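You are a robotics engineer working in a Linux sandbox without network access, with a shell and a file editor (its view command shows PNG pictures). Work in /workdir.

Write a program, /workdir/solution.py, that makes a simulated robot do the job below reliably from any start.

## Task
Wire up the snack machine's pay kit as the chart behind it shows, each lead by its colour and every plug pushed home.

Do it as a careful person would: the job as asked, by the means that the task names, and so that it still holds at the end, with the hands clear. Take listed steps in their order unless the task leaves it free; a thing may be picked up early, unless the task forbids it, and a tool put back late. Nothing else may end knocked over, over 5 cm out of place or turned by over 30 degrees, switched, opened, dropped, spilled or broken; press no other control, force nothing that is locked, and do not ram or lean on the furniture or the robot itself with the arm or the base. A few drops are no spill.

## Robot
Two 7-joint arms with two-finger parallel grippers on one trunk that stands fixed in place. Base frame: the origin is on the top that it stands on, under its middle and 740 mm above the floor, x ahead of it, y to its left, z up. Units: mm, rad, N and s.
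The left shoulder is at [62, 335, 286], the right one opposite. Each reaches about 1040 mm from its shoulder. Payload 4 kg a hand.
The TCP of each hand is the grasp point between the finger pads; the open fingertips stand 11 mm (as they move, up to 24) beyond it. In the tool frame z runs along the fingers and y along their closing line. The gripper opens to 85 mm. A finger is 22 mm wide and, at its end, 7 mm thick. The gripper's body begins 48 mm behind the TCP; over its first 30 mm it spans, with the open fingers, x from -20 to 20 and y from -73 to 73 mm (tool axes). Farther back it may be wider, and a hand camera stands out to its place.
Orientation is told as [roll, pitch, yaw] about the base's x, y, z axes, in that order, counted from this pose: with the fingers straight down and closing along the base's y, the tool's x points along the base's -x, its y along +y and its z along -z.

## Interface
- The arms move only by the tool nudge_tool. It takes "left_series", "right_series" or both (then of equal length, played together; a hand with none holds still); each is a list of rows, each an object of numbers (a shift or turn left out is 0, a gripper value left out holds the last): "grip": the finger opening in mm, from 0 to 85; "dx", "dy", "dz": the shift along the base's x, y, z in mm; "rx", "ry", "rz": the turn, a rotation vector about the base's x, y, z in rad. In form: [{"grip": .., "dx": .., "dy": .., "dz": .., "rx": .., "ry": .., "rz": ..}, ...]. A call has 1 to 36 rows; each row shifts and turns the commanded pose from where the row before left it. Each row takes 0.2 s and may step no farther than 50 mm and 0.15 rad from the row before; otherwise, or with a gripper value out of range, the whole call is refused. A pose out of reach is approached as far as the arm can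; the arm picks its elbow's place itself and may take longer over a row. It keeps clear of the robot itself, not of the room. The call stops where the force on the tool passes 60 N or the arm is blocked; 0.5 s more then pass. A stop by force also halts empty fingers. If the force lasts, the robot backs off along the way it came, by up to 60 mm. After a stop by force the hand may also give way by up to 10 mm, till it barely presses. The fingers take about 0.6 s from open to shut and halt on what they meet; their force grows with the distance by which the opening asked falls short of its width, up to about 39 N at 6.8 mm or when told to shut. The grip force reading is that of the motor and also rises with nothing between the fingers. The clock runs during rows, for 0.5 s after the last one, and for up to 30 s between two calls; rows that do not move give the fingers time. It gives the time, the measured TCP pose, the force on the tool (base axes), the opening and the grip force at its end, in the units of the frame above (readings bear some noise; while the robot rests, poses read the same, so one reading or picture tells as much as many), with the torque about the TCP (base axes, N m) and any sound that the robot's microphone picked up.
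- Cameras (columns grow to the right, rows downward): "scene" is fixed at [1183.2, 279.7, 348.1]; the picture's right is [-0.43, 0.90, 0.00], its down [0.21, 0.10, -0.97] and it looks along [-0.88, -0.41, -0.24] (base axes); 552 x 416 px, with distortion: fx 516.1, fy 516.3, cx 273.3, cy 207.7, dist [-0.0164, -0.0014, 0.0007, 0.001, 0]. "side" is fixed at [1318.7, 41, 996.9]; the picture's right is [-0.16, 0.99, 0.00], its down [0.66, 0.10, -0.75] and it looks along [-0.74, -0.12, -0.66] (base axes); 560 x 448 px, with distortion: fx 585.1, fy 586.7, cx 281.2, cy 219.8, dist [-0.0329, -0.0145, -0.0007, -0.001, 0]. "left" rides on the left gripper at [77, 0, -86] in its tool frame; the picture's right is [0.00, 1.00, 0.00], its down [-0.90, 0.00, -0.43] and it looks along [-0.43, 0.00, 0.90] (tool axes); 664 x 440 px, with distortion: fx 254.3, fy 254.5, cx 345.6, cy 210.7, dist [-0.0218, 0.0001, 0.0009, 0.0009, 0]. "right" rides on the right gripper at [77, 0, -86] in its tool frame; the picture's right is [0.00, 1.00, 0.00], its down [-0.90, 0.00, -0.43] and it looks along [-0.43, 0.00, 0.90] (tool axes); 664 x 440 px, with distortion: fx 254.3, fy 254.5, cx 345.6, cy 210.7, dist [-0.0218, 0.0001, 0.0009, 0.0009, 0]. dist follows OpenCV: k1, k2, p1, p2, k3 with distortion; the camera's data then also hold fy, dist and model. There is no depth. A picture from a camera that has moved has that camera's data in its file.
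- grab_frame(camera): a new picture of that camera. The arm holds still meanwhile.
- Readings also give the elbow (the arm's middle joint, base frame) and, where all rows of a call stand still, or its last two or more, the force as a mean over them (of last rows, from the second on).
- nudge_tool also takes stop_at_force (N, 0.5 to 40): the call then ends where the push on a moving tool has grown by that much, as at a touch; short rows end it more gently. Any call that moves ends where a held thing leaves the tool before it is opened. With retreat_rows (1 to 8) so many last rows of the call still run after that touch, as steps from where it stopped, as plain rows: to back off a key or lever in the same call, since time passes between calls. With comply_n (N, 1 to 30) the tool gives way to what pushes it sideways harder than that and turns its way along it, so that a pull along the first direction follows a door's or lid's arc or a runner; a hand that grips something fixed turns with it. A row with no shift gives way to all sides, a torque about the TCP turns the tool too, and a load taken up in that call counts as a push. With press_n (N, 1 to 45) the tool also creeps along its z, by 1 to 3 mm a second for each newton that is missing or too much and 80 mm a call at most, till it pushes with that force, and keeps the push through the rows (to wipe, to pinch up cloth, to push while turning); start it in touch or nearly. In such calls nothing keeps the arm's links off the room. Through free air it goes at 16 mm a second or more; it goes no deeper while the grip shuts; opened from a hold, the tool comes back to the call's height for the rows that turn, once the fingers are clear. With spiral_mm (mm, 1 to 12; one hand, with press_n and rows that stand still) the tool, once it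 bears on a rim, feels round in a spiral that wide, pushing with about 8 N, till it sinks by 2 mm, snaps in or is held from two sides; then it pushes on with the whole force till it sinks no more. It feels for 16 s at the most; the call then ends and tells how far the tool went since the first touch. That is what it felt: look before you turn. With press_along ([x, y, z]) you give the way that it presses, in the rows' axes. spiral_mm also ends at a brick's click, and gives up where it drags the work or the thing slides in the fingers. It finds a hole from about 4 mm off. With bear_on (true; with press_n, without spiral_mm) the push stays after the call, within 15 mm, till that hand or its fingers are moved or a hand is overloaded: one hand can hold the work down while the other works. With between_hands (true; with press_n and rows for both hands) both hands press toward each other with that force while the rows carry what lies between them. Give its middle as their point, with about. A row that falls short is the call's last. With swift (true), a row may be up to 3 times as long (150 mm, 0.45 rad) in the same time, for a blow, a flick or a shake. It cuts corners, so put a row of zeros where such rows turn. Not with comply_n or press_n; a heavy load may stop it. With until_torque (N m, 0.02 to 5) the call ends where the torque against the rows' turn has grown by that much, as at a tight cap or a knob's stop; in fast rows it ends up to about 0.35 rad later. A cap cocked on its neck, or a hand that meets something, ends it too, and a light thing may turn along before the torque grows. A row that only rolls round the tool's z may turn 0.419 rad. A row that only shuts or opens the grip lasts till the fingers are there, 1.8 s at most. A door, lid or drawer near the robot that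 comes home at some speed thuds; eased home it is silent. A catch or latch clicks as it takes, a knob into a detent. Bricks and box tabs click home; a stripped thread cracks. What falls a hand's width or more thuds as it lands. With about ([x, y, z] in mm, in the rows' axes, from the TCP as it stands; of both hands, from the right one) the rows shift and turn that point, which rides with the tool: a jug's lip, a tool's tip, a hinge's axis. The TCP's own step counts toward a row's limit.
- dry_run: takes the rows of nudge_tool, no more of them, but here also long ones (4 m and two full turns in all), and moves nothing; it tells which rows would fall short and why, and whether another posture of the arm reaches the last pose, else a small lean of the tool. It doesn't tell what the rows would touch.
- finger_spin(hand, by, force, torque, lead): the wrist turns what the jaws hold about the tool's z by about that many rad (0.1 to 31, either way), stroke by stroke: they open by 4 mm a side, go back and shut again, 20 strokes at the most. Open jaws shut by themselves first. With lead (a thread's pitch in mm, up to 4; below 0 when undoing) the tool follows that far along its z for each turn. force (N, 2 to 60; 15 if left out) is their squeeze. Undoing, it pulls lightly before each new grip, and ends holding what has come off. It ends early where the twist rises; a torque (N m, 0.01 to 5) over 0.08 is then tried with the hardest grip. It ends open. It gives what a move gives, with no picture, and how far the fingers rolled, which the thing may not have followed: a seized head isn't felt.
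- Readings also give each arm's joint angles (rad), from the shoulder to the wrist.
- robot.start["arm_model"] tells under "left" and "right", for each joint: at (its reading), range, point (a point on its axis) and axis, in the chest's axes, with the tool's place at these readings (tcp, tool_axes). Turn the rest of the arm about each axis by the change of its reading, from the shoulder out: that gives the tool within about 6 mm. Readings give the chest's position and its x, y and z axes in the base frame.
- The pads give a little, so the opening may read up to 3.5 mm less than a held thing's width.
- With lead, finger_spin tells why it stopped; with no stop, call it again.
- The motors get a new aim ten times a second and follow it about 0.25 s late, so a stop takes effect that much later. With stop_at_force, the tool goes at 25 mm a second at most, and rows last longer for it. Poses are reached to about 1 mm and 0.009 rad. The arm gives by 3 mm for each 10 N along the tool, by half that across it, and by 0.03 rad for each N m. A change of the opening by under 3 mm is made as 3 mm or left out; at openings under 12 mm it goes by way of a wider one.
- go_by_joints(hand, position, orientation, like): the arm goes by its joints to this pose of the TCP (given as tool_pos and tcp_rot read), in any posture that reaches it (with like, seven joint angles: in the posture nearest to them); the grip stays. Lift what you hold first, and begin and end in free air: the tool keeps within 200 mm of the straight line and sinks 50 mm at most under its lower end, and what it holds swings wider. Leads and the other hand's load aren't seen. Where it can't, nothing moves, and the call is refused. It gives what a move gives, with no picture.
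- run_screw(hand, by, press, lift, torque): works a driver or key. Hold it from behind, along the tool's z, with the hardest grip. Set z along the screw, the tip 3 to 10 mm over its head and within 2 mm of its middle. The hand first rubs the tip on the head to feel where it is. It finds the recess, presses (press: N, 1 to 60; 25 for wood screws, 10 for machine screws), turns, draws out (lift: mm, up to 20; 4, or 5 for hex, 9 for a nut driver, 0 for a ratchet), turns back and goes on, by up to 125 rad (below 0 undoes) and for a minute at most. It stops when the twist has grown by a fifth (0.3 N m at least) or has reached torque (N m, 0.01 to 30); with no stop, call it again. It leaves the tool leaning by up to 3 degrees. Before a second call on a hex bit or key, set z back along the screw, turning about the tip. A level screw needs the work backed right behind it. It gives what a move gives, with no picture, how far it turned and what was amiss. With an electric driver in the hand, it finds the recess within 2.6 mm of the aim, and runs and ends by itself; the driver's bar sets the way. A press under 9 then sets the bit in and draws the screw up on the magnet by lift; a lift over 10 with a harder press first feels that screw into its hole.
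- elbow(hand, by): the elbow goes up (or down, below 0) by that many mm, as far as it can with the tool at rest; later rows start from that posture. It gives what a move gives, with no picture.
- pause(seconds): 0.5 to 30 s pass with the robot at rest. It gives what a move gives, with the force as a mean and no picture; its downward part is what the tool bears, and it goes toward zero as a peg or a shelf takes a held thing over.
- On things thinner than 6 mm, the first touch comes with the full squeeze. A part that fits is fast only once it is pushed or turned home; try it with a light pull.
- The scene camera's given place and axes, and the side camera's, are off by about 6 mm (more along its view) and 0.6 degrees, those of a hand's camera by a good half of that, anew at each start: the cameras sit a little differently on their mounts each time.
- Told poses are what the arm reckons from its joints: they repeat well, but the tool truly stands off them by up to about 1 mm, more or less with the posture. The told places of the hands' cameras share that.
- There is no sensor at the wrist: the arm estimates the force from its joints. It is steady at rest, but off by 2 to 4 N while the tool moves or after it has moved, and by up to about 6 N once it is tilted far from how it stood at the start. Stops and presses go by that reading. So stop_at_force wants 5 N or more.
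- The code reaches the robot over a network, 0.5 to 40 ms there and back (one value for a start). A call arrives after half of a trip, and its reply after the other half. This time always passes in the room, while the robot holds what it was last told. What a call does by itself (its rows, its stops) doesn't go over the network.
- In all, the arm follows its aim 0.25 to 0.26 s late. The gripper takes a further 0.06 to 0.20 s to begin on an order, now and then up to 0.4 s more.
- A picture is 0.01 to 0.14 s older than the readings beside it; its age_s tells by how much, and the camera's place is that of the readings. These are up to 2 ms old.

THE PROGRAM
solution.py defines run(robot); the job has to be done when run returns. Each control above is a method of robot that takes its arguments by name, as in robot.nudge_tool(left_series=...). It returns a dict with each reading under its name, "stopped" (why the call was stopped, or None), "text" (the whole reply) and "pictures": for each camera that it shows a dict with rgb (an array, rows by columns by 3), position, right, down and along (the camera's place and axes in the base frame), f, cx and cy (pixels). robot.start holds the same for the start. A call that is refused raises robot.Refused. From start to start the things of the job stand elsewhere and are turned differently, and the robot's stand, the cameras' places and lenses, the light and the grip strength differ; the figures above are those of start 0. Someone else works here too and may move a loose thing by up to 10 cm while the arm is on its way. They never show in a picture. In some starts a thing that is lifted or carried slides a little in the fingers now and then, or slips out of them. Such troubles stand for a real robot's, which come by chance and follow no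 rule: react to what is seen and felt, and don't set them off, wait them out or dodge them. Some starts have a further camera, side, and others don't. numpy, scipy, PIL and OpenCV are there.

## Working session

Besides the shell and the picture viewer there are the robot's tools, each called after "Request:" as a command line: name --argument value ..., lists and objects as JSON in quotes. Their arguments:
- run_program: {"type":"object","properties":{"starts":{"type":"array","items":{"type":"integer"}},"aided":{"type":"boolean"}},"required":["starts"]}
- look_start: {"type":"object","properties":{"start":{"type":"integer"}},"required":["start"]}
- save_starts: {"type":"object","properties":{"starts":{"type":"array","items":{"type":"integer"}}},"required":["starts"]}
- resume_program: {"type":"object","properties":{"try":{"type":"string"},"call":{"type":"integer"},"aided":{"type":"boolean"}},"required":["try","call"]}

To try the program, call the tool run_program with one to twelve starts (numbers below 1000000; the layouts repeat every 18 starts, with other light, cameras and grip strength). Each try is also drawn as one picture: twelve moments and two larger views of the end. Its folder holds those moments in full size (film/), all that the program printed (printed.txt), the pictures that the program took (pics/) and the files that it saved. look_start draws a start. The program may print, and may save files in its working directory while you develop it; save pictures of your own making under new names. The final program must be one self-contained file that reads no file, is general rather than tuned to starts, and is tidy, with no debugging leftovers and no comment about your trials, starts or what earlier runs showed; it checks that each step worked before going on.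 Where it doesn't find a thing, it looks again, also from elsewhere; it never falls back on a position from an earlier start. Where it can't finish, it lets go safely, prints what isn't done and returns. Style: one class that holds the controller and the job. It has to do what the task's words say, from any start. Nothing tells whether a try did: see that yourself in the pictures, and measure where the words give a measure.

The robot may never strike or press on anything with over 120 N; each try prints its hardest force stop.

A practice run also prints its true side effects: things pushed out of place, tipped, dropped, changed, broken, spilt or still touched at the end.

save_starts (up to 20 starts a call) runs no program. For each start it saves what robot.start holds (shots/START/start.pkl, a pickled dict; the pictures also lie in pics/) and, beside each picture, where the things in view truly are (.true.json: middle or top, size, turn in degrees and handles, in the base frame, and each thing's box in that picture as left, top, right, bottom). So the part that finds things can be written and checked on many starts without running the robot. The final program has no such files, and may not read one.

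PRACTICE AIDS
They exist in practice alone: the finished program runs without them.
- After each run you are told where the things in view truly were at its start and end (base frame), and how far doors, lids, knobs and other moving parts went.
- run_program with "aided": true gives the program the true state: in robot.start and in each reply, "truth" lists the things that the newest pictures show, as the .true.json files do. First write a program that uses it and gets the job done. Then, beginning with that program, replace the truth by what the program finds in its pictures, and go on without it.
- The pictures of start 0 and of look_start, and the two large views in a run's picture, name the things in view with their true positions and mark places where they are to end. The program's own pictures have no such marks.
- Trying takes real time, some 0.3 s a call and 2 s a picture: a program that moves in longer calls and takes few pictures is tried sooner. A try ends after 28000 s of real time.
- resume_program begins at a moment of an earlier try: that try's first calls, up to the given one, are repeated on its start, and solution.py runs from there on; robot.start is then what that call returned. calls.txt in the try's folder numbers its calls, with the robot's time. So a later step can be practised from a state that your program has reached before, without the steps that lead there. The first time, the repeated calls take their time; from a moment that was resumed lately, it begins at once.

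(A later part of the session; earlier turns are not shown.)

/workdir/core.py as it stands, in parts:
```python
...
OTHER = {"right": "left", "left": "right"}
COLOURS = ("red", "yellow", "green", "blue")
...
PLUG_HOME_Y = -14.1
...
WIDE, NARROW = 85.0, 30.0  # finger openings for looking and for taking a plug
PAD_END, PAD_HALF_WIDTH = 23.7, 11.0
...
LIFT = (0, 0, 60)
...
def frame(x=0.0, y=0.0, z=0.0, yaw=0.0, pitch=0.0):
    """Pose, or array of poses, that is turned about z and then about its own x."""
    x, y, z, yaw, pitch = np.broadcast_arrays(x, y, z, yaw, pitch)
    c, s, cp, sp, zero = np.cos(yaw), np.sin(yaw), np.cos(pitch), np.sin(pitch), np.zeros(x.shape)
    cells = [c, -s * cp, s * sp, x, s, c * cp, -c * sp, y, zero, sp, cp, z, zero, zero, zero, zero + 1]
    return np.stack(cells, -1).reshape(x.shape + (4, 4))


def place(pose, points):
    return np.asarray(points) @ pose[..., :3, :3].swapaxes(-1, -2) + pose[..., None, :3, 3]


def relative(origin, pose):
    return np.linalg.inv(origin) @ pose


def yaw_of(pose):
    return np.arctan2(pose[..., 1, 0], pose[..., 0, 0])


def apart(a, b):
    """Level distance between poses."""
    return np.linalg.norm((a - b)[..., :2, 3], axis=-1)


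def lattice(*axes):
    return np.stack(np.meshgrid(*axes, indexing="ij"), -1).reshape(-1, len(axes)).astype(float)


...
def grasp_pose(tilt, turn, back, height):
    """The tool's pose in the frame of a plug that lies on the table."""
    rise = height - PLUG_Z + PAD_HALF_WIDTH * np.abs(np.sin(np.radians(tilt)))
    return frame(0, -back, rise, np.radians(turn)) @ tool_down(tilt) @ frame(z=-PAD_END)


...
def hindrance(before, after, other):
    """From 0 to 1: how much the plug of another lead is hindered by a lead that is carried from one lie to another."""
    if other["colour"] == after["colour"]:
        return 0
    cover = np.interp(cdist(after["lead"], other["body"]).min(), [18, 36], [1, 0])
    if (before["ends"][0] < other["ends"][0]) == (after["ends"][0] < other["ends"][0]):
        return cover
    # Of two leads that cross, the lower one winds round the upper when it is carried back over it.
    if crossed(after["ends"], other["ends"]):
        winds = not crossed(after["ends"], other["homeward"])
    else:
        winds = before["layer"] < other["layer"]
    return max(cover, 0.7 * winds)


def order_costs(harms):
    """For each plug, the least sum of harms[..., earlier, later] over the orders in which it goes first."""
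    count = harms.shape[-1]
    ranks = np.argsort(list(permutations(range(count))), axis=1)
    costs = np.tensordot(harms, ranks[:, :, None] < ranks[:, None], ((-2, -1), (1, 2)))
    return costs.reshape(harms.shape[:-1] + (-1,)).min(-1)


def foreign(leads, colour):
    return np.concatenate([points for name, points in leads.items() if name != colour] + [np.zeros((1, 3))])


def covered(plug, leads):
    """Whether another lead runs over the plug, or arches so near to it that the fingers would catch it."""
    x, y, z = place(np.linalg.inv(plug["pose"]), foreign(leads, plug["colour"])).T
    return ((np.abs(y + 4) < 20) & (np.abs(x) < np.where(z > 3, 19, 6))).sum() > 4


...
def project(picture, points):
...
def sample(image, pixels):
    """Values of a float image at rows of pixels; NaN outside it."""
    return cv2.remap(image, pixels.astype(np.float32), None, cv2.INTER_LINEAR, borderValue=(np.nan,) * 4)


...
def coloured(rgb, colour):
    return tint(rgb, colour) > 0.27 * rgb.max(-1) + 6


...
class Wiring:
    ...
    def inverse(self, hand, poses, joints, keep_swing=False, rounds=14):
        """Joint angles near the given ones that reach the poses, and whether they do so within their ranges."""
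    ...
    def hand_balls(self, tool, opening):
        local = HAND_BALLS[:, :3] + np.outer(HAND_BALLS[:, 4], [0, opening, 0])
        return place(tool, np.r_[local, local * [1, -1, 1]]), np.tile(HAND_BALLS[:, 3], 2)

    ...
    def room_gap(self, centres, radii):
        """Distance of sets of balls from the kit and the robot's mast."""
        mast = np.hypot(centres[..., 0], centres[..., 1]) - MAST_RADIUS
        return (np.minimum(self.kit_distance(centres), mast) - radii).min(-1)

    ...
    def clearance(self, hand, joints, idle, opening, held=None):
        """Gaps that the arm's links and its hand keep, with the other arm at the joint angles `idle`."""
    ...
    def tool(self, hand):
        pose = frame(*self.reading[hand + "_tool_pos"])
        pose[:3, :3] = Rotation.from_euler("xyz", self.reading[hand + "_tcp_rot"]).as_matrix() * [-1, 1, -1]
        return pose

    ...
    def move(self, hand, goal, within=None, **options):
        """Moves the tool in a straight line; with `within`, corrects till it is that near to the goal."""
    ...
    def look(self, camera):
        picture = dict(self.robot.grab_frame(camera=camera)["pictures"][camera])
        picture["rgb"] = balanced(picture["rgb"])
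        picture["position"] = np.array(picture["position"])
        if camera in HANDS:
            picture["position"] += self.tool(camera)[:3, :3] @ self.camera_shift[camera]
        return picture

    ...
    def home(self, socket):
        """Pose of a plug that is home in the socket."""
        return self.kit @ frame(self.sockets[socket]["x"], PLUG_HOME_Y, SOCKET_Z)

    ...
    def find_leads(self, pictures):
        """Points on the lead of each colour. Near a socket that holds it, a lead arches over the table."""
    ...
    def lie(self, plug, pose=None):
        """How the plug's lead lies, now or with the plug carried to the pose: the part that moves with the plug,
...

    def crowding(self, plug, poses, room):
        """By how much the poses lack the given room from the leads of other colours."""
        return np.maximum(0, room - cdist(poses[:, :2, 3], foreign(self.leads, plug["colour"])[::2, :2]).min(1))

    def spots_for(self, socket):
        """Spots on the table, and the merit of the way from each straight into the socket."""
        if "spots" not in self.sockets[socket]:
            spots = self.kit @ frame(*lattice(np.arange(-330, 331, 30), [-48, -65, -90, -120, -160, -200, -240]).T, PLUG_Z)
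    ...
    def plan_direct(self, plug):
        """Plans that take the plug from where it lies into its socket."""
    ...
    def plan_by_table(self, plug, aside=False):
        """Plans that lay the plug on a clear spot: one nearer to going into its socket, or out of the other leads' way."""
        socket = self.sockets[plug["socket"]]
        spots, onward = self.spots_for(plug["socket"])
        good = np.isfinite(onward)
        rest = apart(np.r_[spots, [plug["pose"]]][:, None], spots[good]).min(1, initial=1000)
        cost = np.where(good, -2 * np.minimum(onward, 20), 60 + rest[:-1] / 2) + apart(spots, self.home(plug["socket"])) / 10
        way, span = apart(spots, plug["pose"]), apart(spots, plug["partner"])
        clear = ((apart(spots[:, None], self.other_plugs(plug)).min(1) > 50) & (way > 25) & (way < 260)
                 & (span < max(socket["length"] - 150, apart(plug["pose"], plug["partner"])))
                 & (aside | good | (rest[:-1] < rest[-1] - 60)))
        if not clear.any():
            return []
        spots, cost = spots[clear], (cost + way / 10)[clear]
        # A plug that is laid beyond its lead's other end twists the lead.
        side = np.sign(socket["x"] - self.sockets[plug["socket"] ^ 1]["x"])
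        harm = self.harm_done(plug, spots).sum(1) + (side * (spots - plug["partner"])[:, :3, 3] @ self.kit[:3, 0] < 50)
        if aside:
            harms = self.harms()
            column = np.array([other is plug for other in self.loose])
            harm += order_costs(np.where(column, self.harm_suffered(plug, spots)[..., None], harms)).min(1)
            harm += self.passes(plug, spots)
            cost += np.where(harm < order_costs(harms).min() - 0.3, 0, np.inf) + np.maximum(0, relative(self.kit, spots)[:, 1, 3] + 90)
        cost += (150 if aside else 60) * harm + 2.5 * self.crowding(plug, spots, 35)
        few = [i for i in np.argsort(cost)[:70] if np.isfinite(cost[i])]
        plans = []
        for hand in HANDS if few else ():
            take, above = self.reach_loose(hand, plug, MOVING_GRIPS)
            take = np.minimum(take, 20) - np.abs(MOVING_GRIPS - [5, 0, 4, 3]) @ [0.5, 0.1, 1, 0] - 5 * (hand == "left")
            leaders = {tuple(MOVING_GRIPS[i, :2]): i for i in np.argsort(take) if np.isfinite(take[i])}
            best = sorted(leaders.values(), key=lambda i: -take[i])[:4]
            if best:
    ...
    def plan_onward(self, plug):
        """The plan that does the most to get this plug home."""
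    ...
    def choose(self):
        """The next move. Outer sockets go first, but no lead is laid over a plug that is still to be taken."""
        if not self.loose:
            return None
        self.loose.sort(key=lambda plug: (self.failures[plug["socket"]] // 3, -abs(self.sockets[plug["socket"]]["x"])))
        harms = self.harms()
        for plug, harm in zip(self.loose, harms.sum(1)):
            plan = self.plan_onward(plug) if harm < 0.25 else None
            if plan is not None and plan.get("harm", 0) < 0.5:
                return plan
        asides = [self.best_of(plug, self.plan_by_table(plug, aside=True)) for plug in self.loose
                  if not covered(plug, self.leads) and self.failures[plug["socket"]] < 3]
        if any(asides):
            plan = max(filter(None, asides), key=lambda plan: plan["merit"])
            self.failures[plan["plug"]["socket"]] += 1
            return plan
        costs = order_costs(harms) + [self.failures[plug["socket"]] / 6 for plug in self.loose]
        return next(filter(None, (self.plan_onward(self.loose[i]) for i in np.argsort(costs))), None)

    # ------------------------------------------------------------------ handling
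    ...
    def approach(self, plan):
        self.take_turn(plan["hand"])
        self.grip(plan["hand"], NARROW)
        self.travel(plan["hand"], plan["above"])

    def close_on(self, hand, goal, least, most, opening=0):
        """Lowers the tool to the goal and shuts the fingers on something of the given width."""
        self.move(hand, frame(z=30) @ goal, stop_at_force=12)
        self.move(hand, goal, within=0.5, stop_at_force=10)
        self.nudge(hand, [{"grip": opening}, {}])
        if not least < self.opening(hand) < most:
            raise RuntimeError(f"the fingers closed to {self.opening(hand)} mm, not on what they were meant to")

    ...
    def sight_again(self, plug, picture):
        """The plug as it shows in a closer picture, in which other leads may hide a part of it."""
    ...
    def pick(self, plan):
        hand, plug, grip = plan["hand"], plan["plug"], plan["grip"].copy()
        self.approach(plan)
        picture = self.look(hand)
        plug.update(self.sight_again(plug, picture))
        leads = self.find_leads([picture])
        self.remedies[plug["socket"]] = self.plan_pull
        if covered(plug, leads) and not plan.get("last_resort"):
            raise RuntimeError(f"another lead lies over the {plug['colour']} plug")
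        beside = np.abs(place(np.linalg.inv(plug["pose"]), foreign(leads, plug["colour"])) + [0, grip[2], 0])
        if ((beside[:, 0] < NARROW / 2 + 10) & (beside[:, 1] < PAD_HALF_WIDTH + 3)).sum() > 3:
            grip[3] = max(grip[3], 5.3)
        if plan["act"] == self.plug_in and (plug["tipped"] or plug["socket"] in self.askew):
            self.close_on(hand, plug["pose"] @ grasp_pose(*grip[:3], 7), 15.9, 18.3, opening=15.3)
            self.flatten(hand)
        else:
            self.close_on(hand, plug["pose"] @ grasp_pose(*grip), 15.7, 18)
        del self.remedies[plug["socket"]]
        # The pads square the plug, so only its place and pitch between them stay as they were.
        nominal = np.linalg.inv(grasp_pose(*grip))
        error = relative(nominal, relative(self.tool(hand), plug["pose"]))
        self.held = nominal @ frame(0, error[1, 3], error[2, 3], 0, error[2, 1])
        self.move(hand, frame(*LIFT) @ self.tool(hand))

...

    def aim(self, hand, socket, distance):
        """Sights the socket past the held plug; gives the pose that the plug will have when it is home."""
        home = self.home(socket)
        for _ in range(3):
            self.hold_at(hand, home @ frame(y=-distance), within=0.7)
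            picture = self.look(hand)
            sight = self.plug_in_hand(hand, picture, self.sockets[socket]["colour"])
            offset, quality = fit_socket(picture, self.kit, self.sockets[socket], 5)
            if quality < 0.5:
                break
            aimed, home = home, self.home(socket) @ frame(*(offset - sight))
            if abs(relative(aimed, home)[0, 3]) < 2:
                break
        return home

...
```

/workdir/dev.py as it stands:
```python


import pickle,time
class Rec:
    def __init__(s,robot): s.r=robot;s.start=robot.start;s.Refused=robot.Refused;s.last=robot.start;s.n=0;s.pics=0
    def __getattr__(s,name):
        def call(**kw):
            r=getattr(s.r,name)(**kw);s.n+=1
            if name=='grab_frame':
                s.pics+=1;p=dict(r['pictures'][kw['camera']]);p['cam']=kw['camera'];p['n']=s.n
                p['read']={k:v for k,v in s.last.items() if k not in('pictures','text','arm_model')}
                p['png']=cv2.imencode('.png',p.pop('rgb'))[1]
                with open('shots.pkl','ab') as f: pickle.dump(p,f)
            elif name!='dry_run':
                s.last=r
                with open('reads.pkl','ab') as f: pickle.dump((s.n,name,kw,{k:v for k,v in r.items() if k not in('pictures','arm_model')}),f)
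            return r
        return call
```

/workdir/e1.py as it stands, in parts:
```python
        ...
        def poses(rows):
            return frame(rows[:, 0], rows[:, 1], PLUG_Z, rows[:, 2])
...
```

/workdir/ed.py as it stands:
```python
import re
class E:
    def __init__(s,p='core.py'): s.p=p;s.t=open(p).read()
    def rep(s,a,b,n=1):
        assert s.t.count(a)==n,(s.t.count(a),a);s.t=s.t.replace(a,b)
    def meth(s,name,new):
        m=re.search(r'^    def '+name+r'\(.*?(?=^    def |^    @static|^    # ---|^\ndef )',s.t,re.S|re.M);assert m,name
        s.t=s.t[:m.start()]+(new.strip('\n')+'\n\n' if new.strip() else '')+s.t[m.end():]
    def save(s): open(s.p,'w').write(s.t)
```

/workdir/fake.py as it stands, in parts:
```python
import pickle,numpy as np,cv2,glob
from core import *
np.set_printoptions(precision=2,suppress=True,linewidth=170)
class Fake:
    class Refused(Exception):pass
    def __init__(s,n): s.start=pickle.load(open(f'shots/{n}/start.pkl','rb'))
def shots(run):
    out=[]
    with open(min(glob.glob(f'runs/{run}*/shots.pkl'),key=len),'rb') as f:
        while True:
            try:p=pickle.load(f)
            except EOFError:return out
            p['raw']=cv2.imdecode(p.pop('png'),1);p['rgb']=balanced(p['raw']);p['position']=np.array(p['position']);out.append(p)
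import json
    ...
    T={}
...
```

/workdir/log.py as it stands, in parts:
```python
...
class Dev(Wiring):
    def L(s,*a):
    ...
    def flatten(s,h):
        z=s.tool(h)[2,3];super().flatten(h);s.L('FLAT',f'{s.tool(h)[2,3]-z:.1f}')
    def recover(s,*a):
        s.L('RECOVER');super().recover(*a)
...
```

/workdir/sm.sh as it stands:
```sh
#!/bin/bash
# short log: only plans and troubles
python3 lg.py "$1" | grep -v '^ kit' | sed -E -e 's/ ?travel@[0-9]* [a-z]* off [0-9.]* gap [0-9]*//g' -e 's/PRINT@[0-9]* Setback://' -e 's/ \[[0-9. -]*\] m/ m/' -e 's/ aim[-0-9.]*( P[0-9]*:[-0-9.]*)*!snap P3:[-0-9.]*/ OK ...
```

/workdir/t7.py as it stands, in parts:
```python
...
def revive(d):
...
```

```bash
cd /workdir && cat > e14.py <<'E'
from ed import *
e=E()
e.rep('''    cover = np.interp(cdist(after["lead"], other["body"]).min(), [18, 36], [1, 0])
''','''    was, now = (np.interp(cdist(lie["lead"], other["body"]).min(), [18, 36], [1, 0]) for lie in (before, after))
    cover = max(now - was, 0)
''')
e.rep('''def covered(plug, leads):
    """Whether another lead runs over the plug, or arches so near to it that the fingers would catch it."""
    x, y, z = place(np.linalg.inv(plug["pose"]), foreign(leads, plug["colour"])).T
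    return ((np.abs(y + 4) < 20) & (np.abs(x) < np.where(z > 3, 19, 6))).sum() > 4
''','''def lead_within(plug, leads, back, front, half_width, half_width_aloft):
    """Whether another lead runs through a stretch along the plug, of one width on the table and another over it."""
    x, y, z = place(np.linalg.inv(plug["pose"]), foreign(leads, plug["colour"])).T
    return ((y > back) & (y < front) & (np.abs(x) < np.where(z > 3, half_width_aloft, half_width))).sum() > 4


def covered(plug, leads):
    """Whether another lead runs over the plug, or arches so near to it that the fingers would catch it."""
    return lead_within(plug, leads, -24, 16, 6, 19)
''')
e.rep('''2.5 * self.crowding(plug, spots, 35)''','''5 * self.crowding(plug, spots, 35)''')
e.meth('pick','''
    def way_up(self, hand, plug, grip, leads):
        """Shifts that lift the plug. It is first drawn back from under a lead that would ride on its tip."""
        if not lead_within(plug, leads, 10, 42, 10, 16):
            return [LIFT]
        back = plug["pose"][:3, :3] @ (0, -28, 1)
        tools = frame(*np.transpose([back, back + LIFT])) @ plug["pose"] @ grasp_pose(*grip)
        joints, reached = self.inverse(hand, tools, np.tile(self.joints(hand), (2, 1)))
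        gaps, _ = self.clearance(hand, joints, self.joints(OTHER[hand]), NARROW)
        if reached.all() and gaps.min() > 3 and self.room_gap(*self.hand_balls(tools, NARROW)).min() > 1:
            return [back, LIFT]
        return None

    def pick(self, plan):
        hand, plug, grip = plan["hand"], plan["plug"], plan["grip"].copy()
        self.approach(plan)
        picture = self.look(hand)
        plug.update(self.sight_again(plug, picture))
        leads = self.find_leads([picture])
        self.remedies[plug["socket"]] = self.plan_pull
        way_up = self.way_up(hand, plug, grip, leads)
        if (covered(plug, leads) or not way_up) and not plan.get("last_resort"):
            raise RuntimeError(f"another lead lies over the {plug['colour']} plug")
        # The pads stay clear of a lead that lies beside the plug.
        reach = PAD_HALF_WIDTH + 3
        if lead_within(plug, leads, -grip[2] - reach, -grip[2] + reach, NARROW / 2 + 10, NARROW / 2 + 10):
            grip[3] = max(grip[3], 5.3)
        if plan["act"] == self.plug_in and (plug["tipped"] or plug["socket"] in self.askew):
            self.close_on(hand, plug["pose"] @ grasp_pose(*grip[:3], 7), 15.9, 18.3, opening=15.3)
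            self.flatten(hand)
        else:
            self.close_on(hand, plug["pose"] @ grasp_pose(*grip), 15.7, 18)
        del self.remedies[plug["socket"]]
        # The pads square the plug, so only its place and pitch between them stay as they were.
        nominal = np.linalg.inv(grasp_pose(*grip))
        error = relative(nominal, relative(self.tool(hand), plug["pose"]))
        self.held = nominal @ frame(0, error[1, 3], error[2, 3], 0, error[2, 1])
        for shift in way_up or [LIFT]:
            self.move(hand, frame(*shift) @ self.tool(hand))
''')
e.rep('''    def aim(self, hand, socket, distance):
''','''    def expect_no_lead(self, picture, socket):
        """Makes sure that no other lead hangs between the held plug and its socket, where it would be pinched."""
        strip = place(self.home(socket), lattice(np.arange(-8, 9), [-PLUG_HOME_Y], np.arange(-10, 40)))
        view = np.nan_to_num(sample(picture["rgb"], project(picture, strip)[None]))
        for colour in set(COLOURS) - {self.sockets[socket]["colour"]}:
            if coloured(view, colour).sum() > 30:
                self.remedies[socket] = self.plan_pull
                raise RuntimeError(f"the {colour} lead hangs before the socket")

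    def aim(self, hand, socket, distance):
''')
e.rep('''            picture = self.look(hand)
            sight = ''','''            picture = self.look(hand)
            self.expect_no_lead(picture, socket)
            sight = ''')
e.save()
l=E('log.py')
l.rep('''    def recover(s,*a):''','''    def way_up(s,*a):
        r=super().way_up(*a)
        if r is None or len(r)>1: s.L('BACK',r is not None)
        return r
    def recover(s,*a):''')
l.save()
E
python3 e14.py && cat resume.py && (python3 plantest.py 0 2 4 6 8 10 12 14 16 > pa.txt & python3 plantest.py 1 3 5 7 9 11 13 15 17 > pb.txt; wait); cat pa.txt pb.txt | sort -n | sed -e 's/Lt-\?[0-9]*/L/g' -e 's/t-\?[0-9]*//g' -e 's#/[0-9]##g'
```

```text
"""resume.py RUN N: builds solution.py whose Dev state is that saved last at or before call N of RUN; tail from exp.py"""
import sys,pickle,glob
sys.path.insert(0,'.')
run,n=sys.argv[1],int(sys.argv[2])
st=None
with open(min(glob.glob(f'runs/{run}*/state.pkl'),key=len),'rb') as f:
    while True:
        try:k,d=pickle.load(f)
        except EOFError:break
        if k<=n: st=d;kk=k
print('state of call',kk)
src=''.join(open(p).read() for p in('core.py','dev.py','log.py'))
src+=f"\nSTATE={pickle.dumps(st)!r}\ndef revive(robot):\n    global W\n    W=Dev.__new__(Dev);W.__dict__.update(pickle.loads(STATE));W.robot=Rec(robot);W.robot.n={n};W.reading=robot.start;W.remedies=dict();return W\n"
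open('solution.py','w').write(src+open('exp.py').read())
0 : -310L [-190L -220,-128>-210,-48] -190L 190 -75 75 25 -25 310L 10s
1 : 310L [-190L -281,-94>-210,-48] [-310 -349,-94>-270,-48] -310L -190L 190 25 -25 75 -75 13s
2 : [PULL -310 -327,-53>-282,-72 L68] [-310L -282,-72>-180,-48] -310L 310L -190L 190 25 [A75 -50,-94>-60,-120] -25 75 -75 42s
3 : [-310 -193,-141>-180,-65] -310L 310L [PULL -190 -272,-32>-184,-114 L48] -190 -75 [A75 87,-158>90,-120] 190 [A75 91,-120>120,-90] -25 [PULL 25COV -5,-151>24,-192 L48] 25 75 58s
4 : [-310 -301,-196>-180,-65] -310L 310L -190L 190 -75 25 -25!0.3 75 17s
5 : -310 -190 -75 75 25 [-25 78,-189>-30,-65] 310L [190L 213,-150>120,-48] 190L -25 14s
6 : -310 [PULL 310L 298,-46>200,-116 L48] [310L 200,-116>180,-90] 310L -190 -75 25 75 [-25L 113,-126>120,-65] -25L [190L 249,-92>120,-48] 190L 18s
7 : -310 -190 [PULL 190L 232,-40>170,-85 L68] -75 [A75 7,-99>-30,-200] 25 -25L [310L 294,-145>90,-90] 310L [190L 170,-85>120,-48] 190L 75 27s
8 : -310 [310L 275,-99>90,-65] 310L -190 [190L 155,-108>90,-48] 190L [A-25 21,-148>60,-90] 25 -25 75L -75 26s
9 : [-310 -335,-61>-270,-48] -310L 310L -190 190 [A25 41,-123>120,-90] 75 -75 -25 25 28s
10 : [-310 -315,-144>-180,-65] -310L 310L [PULL -190 -253,1>-184,-83 L88] -190 190 -75 25 75 [PULL -25COV 0,-202>-12,-130 L92] -25 29s
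11 : [PULL -310 -336,-31>-317,-61 L148] [-310L -317,-61>-180,-48] -310L 310L -190L 190 -25 25 75 -75 12s
12 : [-310 -322,-159>-180,-65] -310L 310L -190L 190L -75 25 75 -25 6s
13 : [-310 -310,-96>-240,-48] -310L 310L [-190 -201,-125>-210,-90] -190 190 -75 25 [A-25 82,-48>120,-90] 75 -25 27s
14 : [-310 -286,-121>-210,-48] -310L 310L 190 [A25 69,-75>60,-240] 75 -190L -75 -25 25 29s
15 : -310 [310L 297,-114>180,-90] 310L -190 -75 [A75 2,-122>-30,-160] -25 [PULL 190 225,-187>109,-172 L165] 25 [190 109,-172>90,-48] 190L 75 34s
16 : -310 [310L 330,-120>150,-120] [310L 150,-123>180,-65] 310L -190 25 [A75 -49,-149>-120,-120] -75 -25 [190L 225,-129>90,-48] 190L 75 32s
17 : -310 [310L 310,-70>180,-90] 310L -190 [190L 242,-95>180,-65] -75 25 [A75 -25,-168>0,-200] -25L 75 [190L 180,-64>120,-48] 190L 21s
```

```bash
cd /workdir && cat > e15.py <<'E'
from ed import *
e=E()
e.rep('''    was, now = (np.interp(cdist(lie["lead"], other["body"]).min(), [18, 36], [1, 0]) for lie in (before, after))
    cover = max(now - was, 0)
''','''    moved = after["lead"][cdist(after["lead"], before["lead"]).min(1) > 10]
    cover = np.interp(cdist(moved, other["body"]).min(initial=99), [18, 36], [1, 0])
''')
e.save()
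E
python3 e15.py; python3 rp.py 029_start51:150:190 029_start51:150 029_start51:218;  (python3 plantest.py 2 4 10 14 16 > pa.txt & python3 plantest.py 3 7 11 15  > pb.txt; wait); cat pa.txt pb.txt | sort -n | sed -e 's/Lt-\?[0-9]*/L/g' -e 's/t-\?[0-9]*//g' -e 's#/[0-9]##g'
```

```text
029_start51:150:190 harms [(25, 0.7)] green(218,-186,-34)>190 pull right m-101 h0.0 [-117.   27.    0.]
029_start51:150 red(-198,-153,-15)>-190 plug_in right m37 h0.0 
029_start51:218 yellow(-6,-123,-17)>75 relocate right m33 h0.0 (-60,-200,0)
2 : [PULL -310 -327,-53>-282,-72 L68] [-310L -282,-72>-180,-48] -310L 310L -190L 190 25 [A75 -50,-94>-60,-120] -25 75 -75 42s
3 : [-310 -193,-141>-180,-65] -310L 310L [PULL -190 -272,-32>-184,-114 L48] -190 -75 [A25 -5,-151>0,-240] 75 190 -25 25 44s
4 : [-310 -301,-196>-180,-65] -310L 310L -190L 190 -75 25 -25!0.3 75 18s
7 : -310 -190 [PULL 190L 232,-40>170,-85 L68] -75 [A75 7,-99>-30,-200] 25 -25L [310L 294,-145>90,-90] 310L [190L 170,-85>120,-48] 190L 75 30s
10 : [-310 -315,-144>-180,-65] -310L [PULL -190 -253,1>-184,-83 L88] -190 190 -75 25 310L [A75 -41,-85>-60,-200] -25 75 31s
11 : [PULL -310 -336,-31>-317,-61 L148] [-310L -317,-61>-180,-48] -310L 310L -190L 190 25 75 -75 [-25 -13,-33>-30,-65] -25 21s
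14 : [-310 -286,-121>-210,-48] -310L 310L 190 [A25 69,-75>60,-240] 75 -190L -75 -25 25 31s
15 : -310 [310L 297,-114>180,-90] 310L -190 -75 [A75 2,-122>-30,-160] 25 [PULL 190 225,-187>137,-183 L127] 75 -25 [190 137,-183>-30,-65 !1.0] 190L 38s
16 : -310 [310L 330,-120>150,-120] [310L 149,-116>180,-65] 310L -190 25 [A75 -49,-149>-120,-120] -75 -25 [190L 225,-129>90,-48] 190L [75 -121,-119>-120,-90] 75 75s
```

```bash
cd /workdir && cat > e16.py <<'E'
from ed import *
e=E()
e.rep('''    moved = after["lead"][cdist(after["lead"], before["lead"]).min(1) > 10]
    cover = np.interp(cdist(moved, other["body"]).min(initial=99), [18, 36], [1, 0])
''','''    cover = np.interp(cdist(after["lead"], other["body"]).min(), [18, 36], [1, 0])
''')
e.rep('''            plan = self.plan_onward(plug) if harm < 0.25 else None
''','''            # An outer plug that is hard to get at is fetched while the middle of the table is still open.
            fetch = abs(self.sockets[plug["socket"]]["x"]) > 100 and not self.plan_direct(plug)
            plan = self.plan_onward(plug) if harm < 0.25 or fetch else None
''')
e.save()
E
python3 e16.py; (python3 plantest.py 0 2 4 6 8 10 12 14 16 > pa.txt & python3 plantest.py 1 3 5 7 9 11 13 15 17 > pb.txt; wait); cat pa.txt pb.txt | sort -n | sed -e 's/Lt-\?[0-9]*/L/g' -e 's/t-\?[0-9]*//g' -e 's#/[0-9]##g'
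```

```text
0 : -310L [-190L -220,-128>-210,-48] -190L 190 -75 75 25 -25 310L 13s
1 : [-310 -349,-94>-180,-65 !0.4] 310L [-190L -281,-94>-240,-48] 190 25 -25 75 -75 [A-310 -179,-63>-150,-90] -310L -190L 20s
2 : [PULL -310 -327,-53>-282,-72 L68] [-310L -282,-72>-180,-48] -310L 310L -190L 190 25 [A75 -50,-94>-60,-120] -25 75 -75 42s
3 : [-310 -193,-141>-180,-65] -310L 310L [PULL -190 -272,-32>-184,-114 L48] -190 -75 [A25 -5,-151>0,-240] 75 190 -25 25 44s
4 : [-310 -301,-196>-180,-65] -310L 310L -190L 190 -75 25 -25!0.3 75 17s
5 : -310 -190 -75 75 25 [-25 78,-189>-30,-65] 310L [190L 213,-150>120,-48] 190L -25 15s
6 : -310 [PULL 310L 298,-46>200,-116 L48] [310L 200,-116>180,-90] 310L -190 -75 25 75 [-25L 113,-126>120,-65] -25L [190L 249,-92>120,-48] 190L 18s
7 : -310 -190 [PULL 190L 232,-40>170,-85 L68] -75 [A75 7,-99>-30,-200] 25 -25L [310L 294,-145>90,-90] 310L [190L 170,-85>120,-48] 190L 75 30s
8 : -310 [310L 275,-99>90,-65] 310L -190 [190L 155,-108>90,-48] 190L [A-25 21,-148>60,-90] 25 -25 75L -75 27s
9 : [-310 -335,-61>-270,-48] -310L 310L -190 190 [A25 41,-123>120,-90] 75 -75 -25 25 29s
10 : [-310 -315,-144>-180,-65] -310L [PULL -190 -253,1>-184,-83 L88] -190 190 -75 25 310L [A75 -41,-85>-60,-200] -25 75 31s
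11 : [PULL -310 -336,-31>-317,-61 L148] [-310L -317,-61>-180,-48] -310L 310L -190L 190 25 75 -75 [-25 -13,-33>-30,-65] -25 21s
12 : [-310 -322,-159>-180,-65] -310L 310L -190L 190L -75 25 75 -25 7s
13 : [-310 -310,-96>-240,-48] -310L 310L [-190 -201,-125>-210,-90] -190L 190 -75 25 [A-25 82,-48>120,-90] 75 -25 28s
14 : [-310 -286,-121>-210,-48] -310L 310L 190 [A25 69,-75>60,-240] 75 -190L -75 -25 25 31s
15 : -310 [310L 297,-114>180,-90] 310L -190 [PULL 190 225,-187>137,-183 L127] -75 [A75 2,-122>-60,-200] [PULL 25COV 30,-200>13,-139 L196] 25 75 -25 [190 137,-183>-30,-65 !1.0] 190L 45s
16 : -310 [310L 330,-120>150,-120] [310L 150,-120>180,-65] 310L -190 25 [A75 -49,-149>-120,-120] -75 -25 [190L 225,-129>90,-48] 190L [75 -122,-118>-120,-90] [75 -120,-94>-120,-120] 75 97s
17 : -310 [310L 310,-70>180,-90] 310L -190 [190L 242,-95>180,-65] -75 25 [A75 -25,-168>0,-200] -25L 75 [190L 177,-64>120,-48] 190L 22s
```

```bash
cd /workdir && cat > e17.py <<'E'
from ed import *
e=E()
e.rep('''            # An outer plug that is hard to get at is fetched while the middle of the table is still open.
            fetch = abs(self.sockets[plug["socket"]]["x"]) > 100 and not self.plan_direct(plug)
            plan = self.plan_onward(plug) if harm < 0.25 or fetch else None
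''','''            plan = self.plan_onward(plug) if harm < 0.25 else None
''')
e.meth('crowding','''
    def crowding(self, plug, poses, room):
        """By how much the poses lack the given room from other leads and from the arches before the sockets."""
        arches = [place(self.home(i), lattice([0], np.arange(-120, 0, 10), [0])) for i in self.seated]
        points = np.concatenate([foreign(self.leads, plug["colour"])[::2]] + arches)
        return np.maximum(0, room - cdist(poses[:, :2, 3], points[:, :2]).min(1))
''')
e.rep('''5 * self.crowding(plug, spots, 35)''','''2.5 * self.crowding(plug, spots, 35) + 15 * self.crowding(plug, spots, 25)''')
e.rep('''        clear = ((apart(spots[:, None]''','''        crooked = abs(yaw_of(relative(self.kit, plug["pose"]))) > 0.45
        clear = ((apart(spots[:, None]''')
e.rep('''(aside | good | (rest''','''(aside | crooked | good | (rest''')
e.save()
E
python3 e17.py; python3 rp.py 029_start51:324 029_start51:358 029_start51:440;  (python3 plantest.py 5 6 8 16 > pa.txt & python3 plantest.py 1 7 15 17 > pb.txt; wait); cat pa.txt pb.txt | sort -n | sed -e 's/Lt-\?[0-9]*/L/g' -e 's/t-\?[0-9]*//g' -e 's#/[0-9]##g'
```

```text
029_start51:324 yellow(-30,-198,-4)>75 plug_in right m13 h0.0 
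029_start51:358 green(219,-184,-62)>190 relocate right m-167 h1.0 (-0,-65,0)
029_start51:440 green(36,-138,-38)>190 relocate left m24 h0.0 (120,-48,0)
1 : 310L [-190L -281,-94>-210,-48] [-310 -349,-94>-270,-48] -310L -190L 190 25 -25 75 -75 9s
5 : -310 -190 -75 75 25 [-25 78,-189>-30,-65] 310L [190L 213,-150>120,-48] 190L -25 10s
6 : -310 [PULL 310L 298,-46>200,-116 L48] [310L 200,-116>180,-90] 310L -190 -75 25 75 [-25L 113,-126>120,-65] -25L [190L 249,-92>120,-48] 190L 13s
7 : -310 -190 [PULL 190L 232,-40>170,-85 L68] -75 [A75 7,-99>-30,-200] 25 -25L [310L 294,-145>90,-90] 310L [190L 170,-85>120,-48] 190L 75 22s
8 : -310 [310L 275,-99>90,-65] 310L -190 [190L 155,-108>90,-48] 190L [A-25 21,-148>60,-90] 25 -25 75L -75 21s
15 : -310 [310L 297,-114>180,-90] 310L -190 -75 [A75 2,-122>-30,-160] 25 [190L 225,-187>270,-160] [190L 269,-156>180,-120] 75 -25 [190L 172,-126>120,-48] 190L 25s
16 : -310 [310L 330,-120>150,-120] [310L 142,-126>180,-65] 310L -190 25 [A75 -49,-149>-120,-120] -75 -25 [190L 225,-129>90,-48] 190L 75L 35s
17 : -310 [310L 310,-70>180,-90] [310L 186,-93>180,-65] 310L -190 [190L 242,-95>180,-65] -75 25 [190L 178,-70>-30,-48 !2.0] [PULL 75COV -25,-168>-62,-201 L68] [190L 104,-75>120,-48] 190L 75 -25 23s
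```

```bash
cd /workdir && cat > e18.py <<'E'
from ed import *
e=E()
e.rep('''        costs = order_costs(harms) + [self.failures[plug["socket"]] / 6 for plug in self.loose]
        return next(filter(None, (self.plan_onward(self.loose[i]) for i in np.argsort(costs))), None)
''','''        plans = [(cost + plan.get("harm", 0) + self.failures[plug["socket"]] / 6, plan)
                 for plug, cost in zip(self.loose, order_costs(harms)) if (plan := self.plan_onward(plug))]
        return min(plans, key=lambda entry: entry[0], default=(0, None))[1]
''')
e.save()
E
python3 e18.py; (python3 plantest.py 17 17 4 > pa.txt & python3 plantest.py 3 15 > pb.txt; wait); cat pa.txt pb.txt | sort -n | sed -e 's/Lt-\?[0-9]*/L/g' -e 's/t-\?[0-9]*//g' -e 's#/[0-9]##g'; cat exp.py; grep -n "^ *26[0-3]\b" runs/029_start43/calls.txt | cut -c1-100
```

```text
3 : [-310 -193,-141>-180,-65] -310L 310L [PULL -190 -272,-32>-184,-114 L48] -190 -75 [A25 -5,-151>0,-240] 75 190 -25 25 33s
4 : [-310 -301,-196>-180,-65] -310L 310L -190L 190 -75 25 -25!0.3 75 13s
15 : -310 [310L 297,-114>180,-90] 310L -190 -75 [A75 2,-122>-30,-160] 25 [PULL 190 225,-187>137,-183 L127] 75 -25 [190 137,-183>0,-65 !1.0] 190L 53s
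17 : -310 [310L 310,-70>180,-90] 310L -190 [190L 242,-95>180,-65] -75 -25L 75 [190L 176,-62>120,-48] 190L 25 7s
17 : -310 [310L 310,-70>180,-90] 310L -190 [190L 242,-95>180,-65] -75 25 [A75 -25,-168>0,-200] -25L 75 [190L 178,-65>120,-48] 190L 16s
def rest(rows): return frame(rows[...,0],rows[...,1],PLUG_Z+12*np.abs(rows[...,3]),rows[...,2],rows[...,3])
def run(robot):
    w=revive(robot);plan=w.choose();h=plan['hand'];plug=plan['plug'];grip=np.array([16,0,4,3.8])
    w.approach(plan);p=w.look(h);im=tint(p['rgb'],'green')
    g,q=fit_plug(p,im,rest,[*plug['pose'][:2,3],yaw_of(plug['pose']),-.15],[4,4,.1,.15]);print('pitch',g,q)
    pose=lying(g[:3]);goal=frame(z=3)@pose@grasp_pose(*grip)
    w.move(h,frame(z=30)@goal);w.move(h,goal,within=.5)
    def rep(tag):
        P=w.look(h);T=w.tool(h)
        f,q=fit_plug(P,tint(P['rgb'],'green'),lambda r:pose@frame(r[:,0],r[:,1],12*np.abs(r[:,2]),0,r[:,2]),[0,0,-.1],[1.5,4,.2])
        print(tag,'tool',relative(goal,T)[:3,3].round(1),'dz',round((T-goal)[2,3],1),'F',w.force(h),'w',w.opening(h),w.reading[h+'_finger_force'],'fit',f,round(q,2))
    rep('open')
    w.nudge(h,[{'grip':15.4},{}]);rep('light')
    for n in(8,15,22,30):
        w.nudge(h,[{}]*8,press_n=n,press_along=[0,0,-1]);rep(n)
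    w.nudge(h,[{'grip':0},{}]);rep('shut')
    w.nudge(h,[{}]*8,press_n=3,press_along=[0,0,-1]);rep('eased')
    nominal=np.linalg.inv(grasp_pose(*grip));error=relative(nominal,relative(w.tool(h),pose));print(error[:3,3],error[2,1])
    w.held=nominal@frame(0,error[1,3],error[2,3],0,error[2,1])
    w.move(h,frame(*LIFT)@w.tool(h))
    put,ent=w.reach_socket(h,plug['socket']);w.travel(h,ent[6])
    home=w.aim(h,plug['socket'],standoff(16));print('inhand',LQ)
    w.hold_at(h,home@frame(0,-PLUG_TIP-4,0),within=.3);print(w.push(h,home));print(open('log.txt').read()[-700:])
260:260 470.3 s go_by_joints
261:261 472.4 s go_by_joints
262:262 472.4 s grab_frame
263:263 474.8 s nudge_tool
```

```bash
cd /workdir && cat > exp.py <<'E'
def run(robot):
    w=revive(robot);w.prepare=lambda:None;w.run()
E
python3 resume.py 029_start43 262
```

```text
state of call 262
```

Request:
resume_program --try "029_start43" --call 261

```text
start 43: the program crashed; ended at 473 s after 1 calls; force stops 0; side effects: none; picture: runs/030_start43/film.png
truly, at the start (base frame, mm): red lead middle [473.0, -49.0, 3.0]; red plug middle [344.0, -29.0, 8.0], turned 49.0 degrees; red plug middle [436.0, 77.0, 8.0], turned 49.0 degrees; yellow lead middle [517.0, -113.0, 3.0]; yellow plug middle [334.0, -94.0, 8.0], turned 48.0 degrees; yellow plug middle [523.0, 112.0, 8.0], turned 48.0 degrees; green lead middle [716.0, 204.0, 3.0]; green plug middle [641.0, 313.0, 8.0], turned 67.0 degrees; green plug middle [586.0, 185.0, 8.0], turned 67.0 degrees; blue lead middle [783.0, 80.0, -5.0]; blue plug middle [759.0, 282.0, 8.0], turned 50.0 degrees; blue plug middle [579.0, 68.0, 8.0], turned 50.0 degrees
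truly, at the end (base frame, mm): red lead middle [444.0, -4.0, 19.0]; red plug middle [328.0, 33.0, 40.0], turned 45.0 degrees; red plug middle [409.0, 114.0, 40.0], turned 45.0 degrees; yellow lead middle [467.0, -144.0, 8.0]; yellow plug middle [242.0, -50.0, 40.0], turned 45.0 degrees; yellow plug middle [570.0, 15.0, 8.0], turned 45.0 degrees; green lead middle [596.0, 147.0, 14.0]; green plug middle [636.0, 310.0, 8.0], turned 14.0 degrees; green plug middle [443.0, 151.0, 40.0], turned 45.0 degrees; blue lead middle [742.0, 140.0, 8.0]; blue plug middle [681.0, 386.0, 40.0], turned 45.0 degrees; blue plug middle [579.0, 68.0, 8.0], turned 48.0 degrees
Traceback (most recent call last):
  File "solution.py", line 1418, in run
    w=revive(robot);w.prepare=lambda:None;w.run()
                                          ~~~~~^^
  File "solution.py", line 1321, in run
    step()
    ~~~~^^
  File "solution.py", line 1319, in <lambda>
    for step in (lambda: (self.prepare(), self.wire()), lambda: self.take_turn("left"), lambda: self.take_turn("right")):
                                          ~~~~~~~~~^^
  File "solution.py", line 1310, in wire
    self.advance(anew=setbacks > 0)
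    ~~~~~~~~~~~~^^^^^^^^^^^^^^^^^^^
  File "solution.py", line 1287, in advance
    plan = self.choose()
  File "solution.py", line 1363, in choose
    with open('state.pkl','ab') as f: pickle.dump((s.robot.n,{k:v for k,v in s.__dict__.items() if k not in('robot','reading','remedies')}),f)
                                      ~~~~~~~~~~~^^^^^^^^^^^^^^^^^^^^^^^^^^^^^^^^^^^^^^^^^^^^^^^^^^^^^^^^^^^^^^^^^^^^^^^^^^^^^^^^^^^^^^^^^^^^^
AttributeError: Can't get local object 'run.<locals>.<lambda>'
```

```bash
cd /workdir && cat > exp.py <<'E'
def run(robot):
    Dev.prepare=lambda s:None
    revive(robot).run()
E
python3 resume.py 029_start43 262
```

```text
state of call 262
```

Request:
resume_program --try "029_start43" --call 261

```text
start 43: the program ran to its end; ended at 618 s after 93 calls; force stops 0; side effects: none; picture: runs/031_start43/film.png
truly, at the start (base frame, mm): red lead middle [473.0, -49.0, 3.0]; red plug middle [344.0, -29.0, 8.0], turned 49.0 degrees; red plug middle [436.0, 77.0, 8.0], turned 49.0 degrees; yellow lead middle [517.0, -113.0, 3.0]; yellow plug middle [334.0, -94.0, 8.0], turned 48.0 degrees; yellow plug middle [523.0, 112.0, 8.0], turned 48.0 degrees; green lead middle [716.0, 204.0, 3.0]; green plug middle [641.0, 313.0, 8.0], turned 67.0 degrees; green plug middle [586.0, 185.0, 8.0], turned 67.0 degrees; blue lead middle [783.0, 80.0, -5.0]; blue plug middle [759.0, 282.0, 8.0], turned 50.0 degrees; blue plug middle [579.0, 68.0, 8.0], turned 50.0 degrees
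truly, at the end (base frame, mm): red lead middle [445.0, -4.0, 19.0]; red plug middle [328.0, 33.0, 40.0], turned 45.0 degrees; red plug middle [409.0, 114.0, 40.0], turned 45.0 degrees; yellow lead middle [457.0, -25.0, 15.0]; yellow plug middle [242.0, -50.0, 40.0], turned 45.0 degrees; yellow plug middle [514.0, 222.0, 40.0], turned 45.0 degrees; green lead middle [591.0, 154.0, 18.0]; green plug middle [595.0, 303.0, 40.0], turned 45.0 degrees; green plug middle [443.0, 151.0, 40.0], turned 45.0 degrees; blue lead middle [690.0, 186.0, 13.0]; blue plug middle [681.0, 386.0, 40.0], turned 45.0 degrees; blue plug middle [480.0, 185.0, 40.0], turned 45.0 degrees
All eight plugs are home.
```

```bash
cd /workdir && ./sm.sh 031_start43; cp core.py core_032.py && cat core.py dev.py log.py > solution.py
```

```text
== runs/031_start43

263 blue (13,-167,3) -> 25 R m32 BACK@267 True OK
291 green (225,-37,-32) -> 190 L m-4 OK
320 yellow (-30,-200,-1) -> 75 R m14 OK seated@354 proud [] PRINT@355 All eight plugs are home.
```

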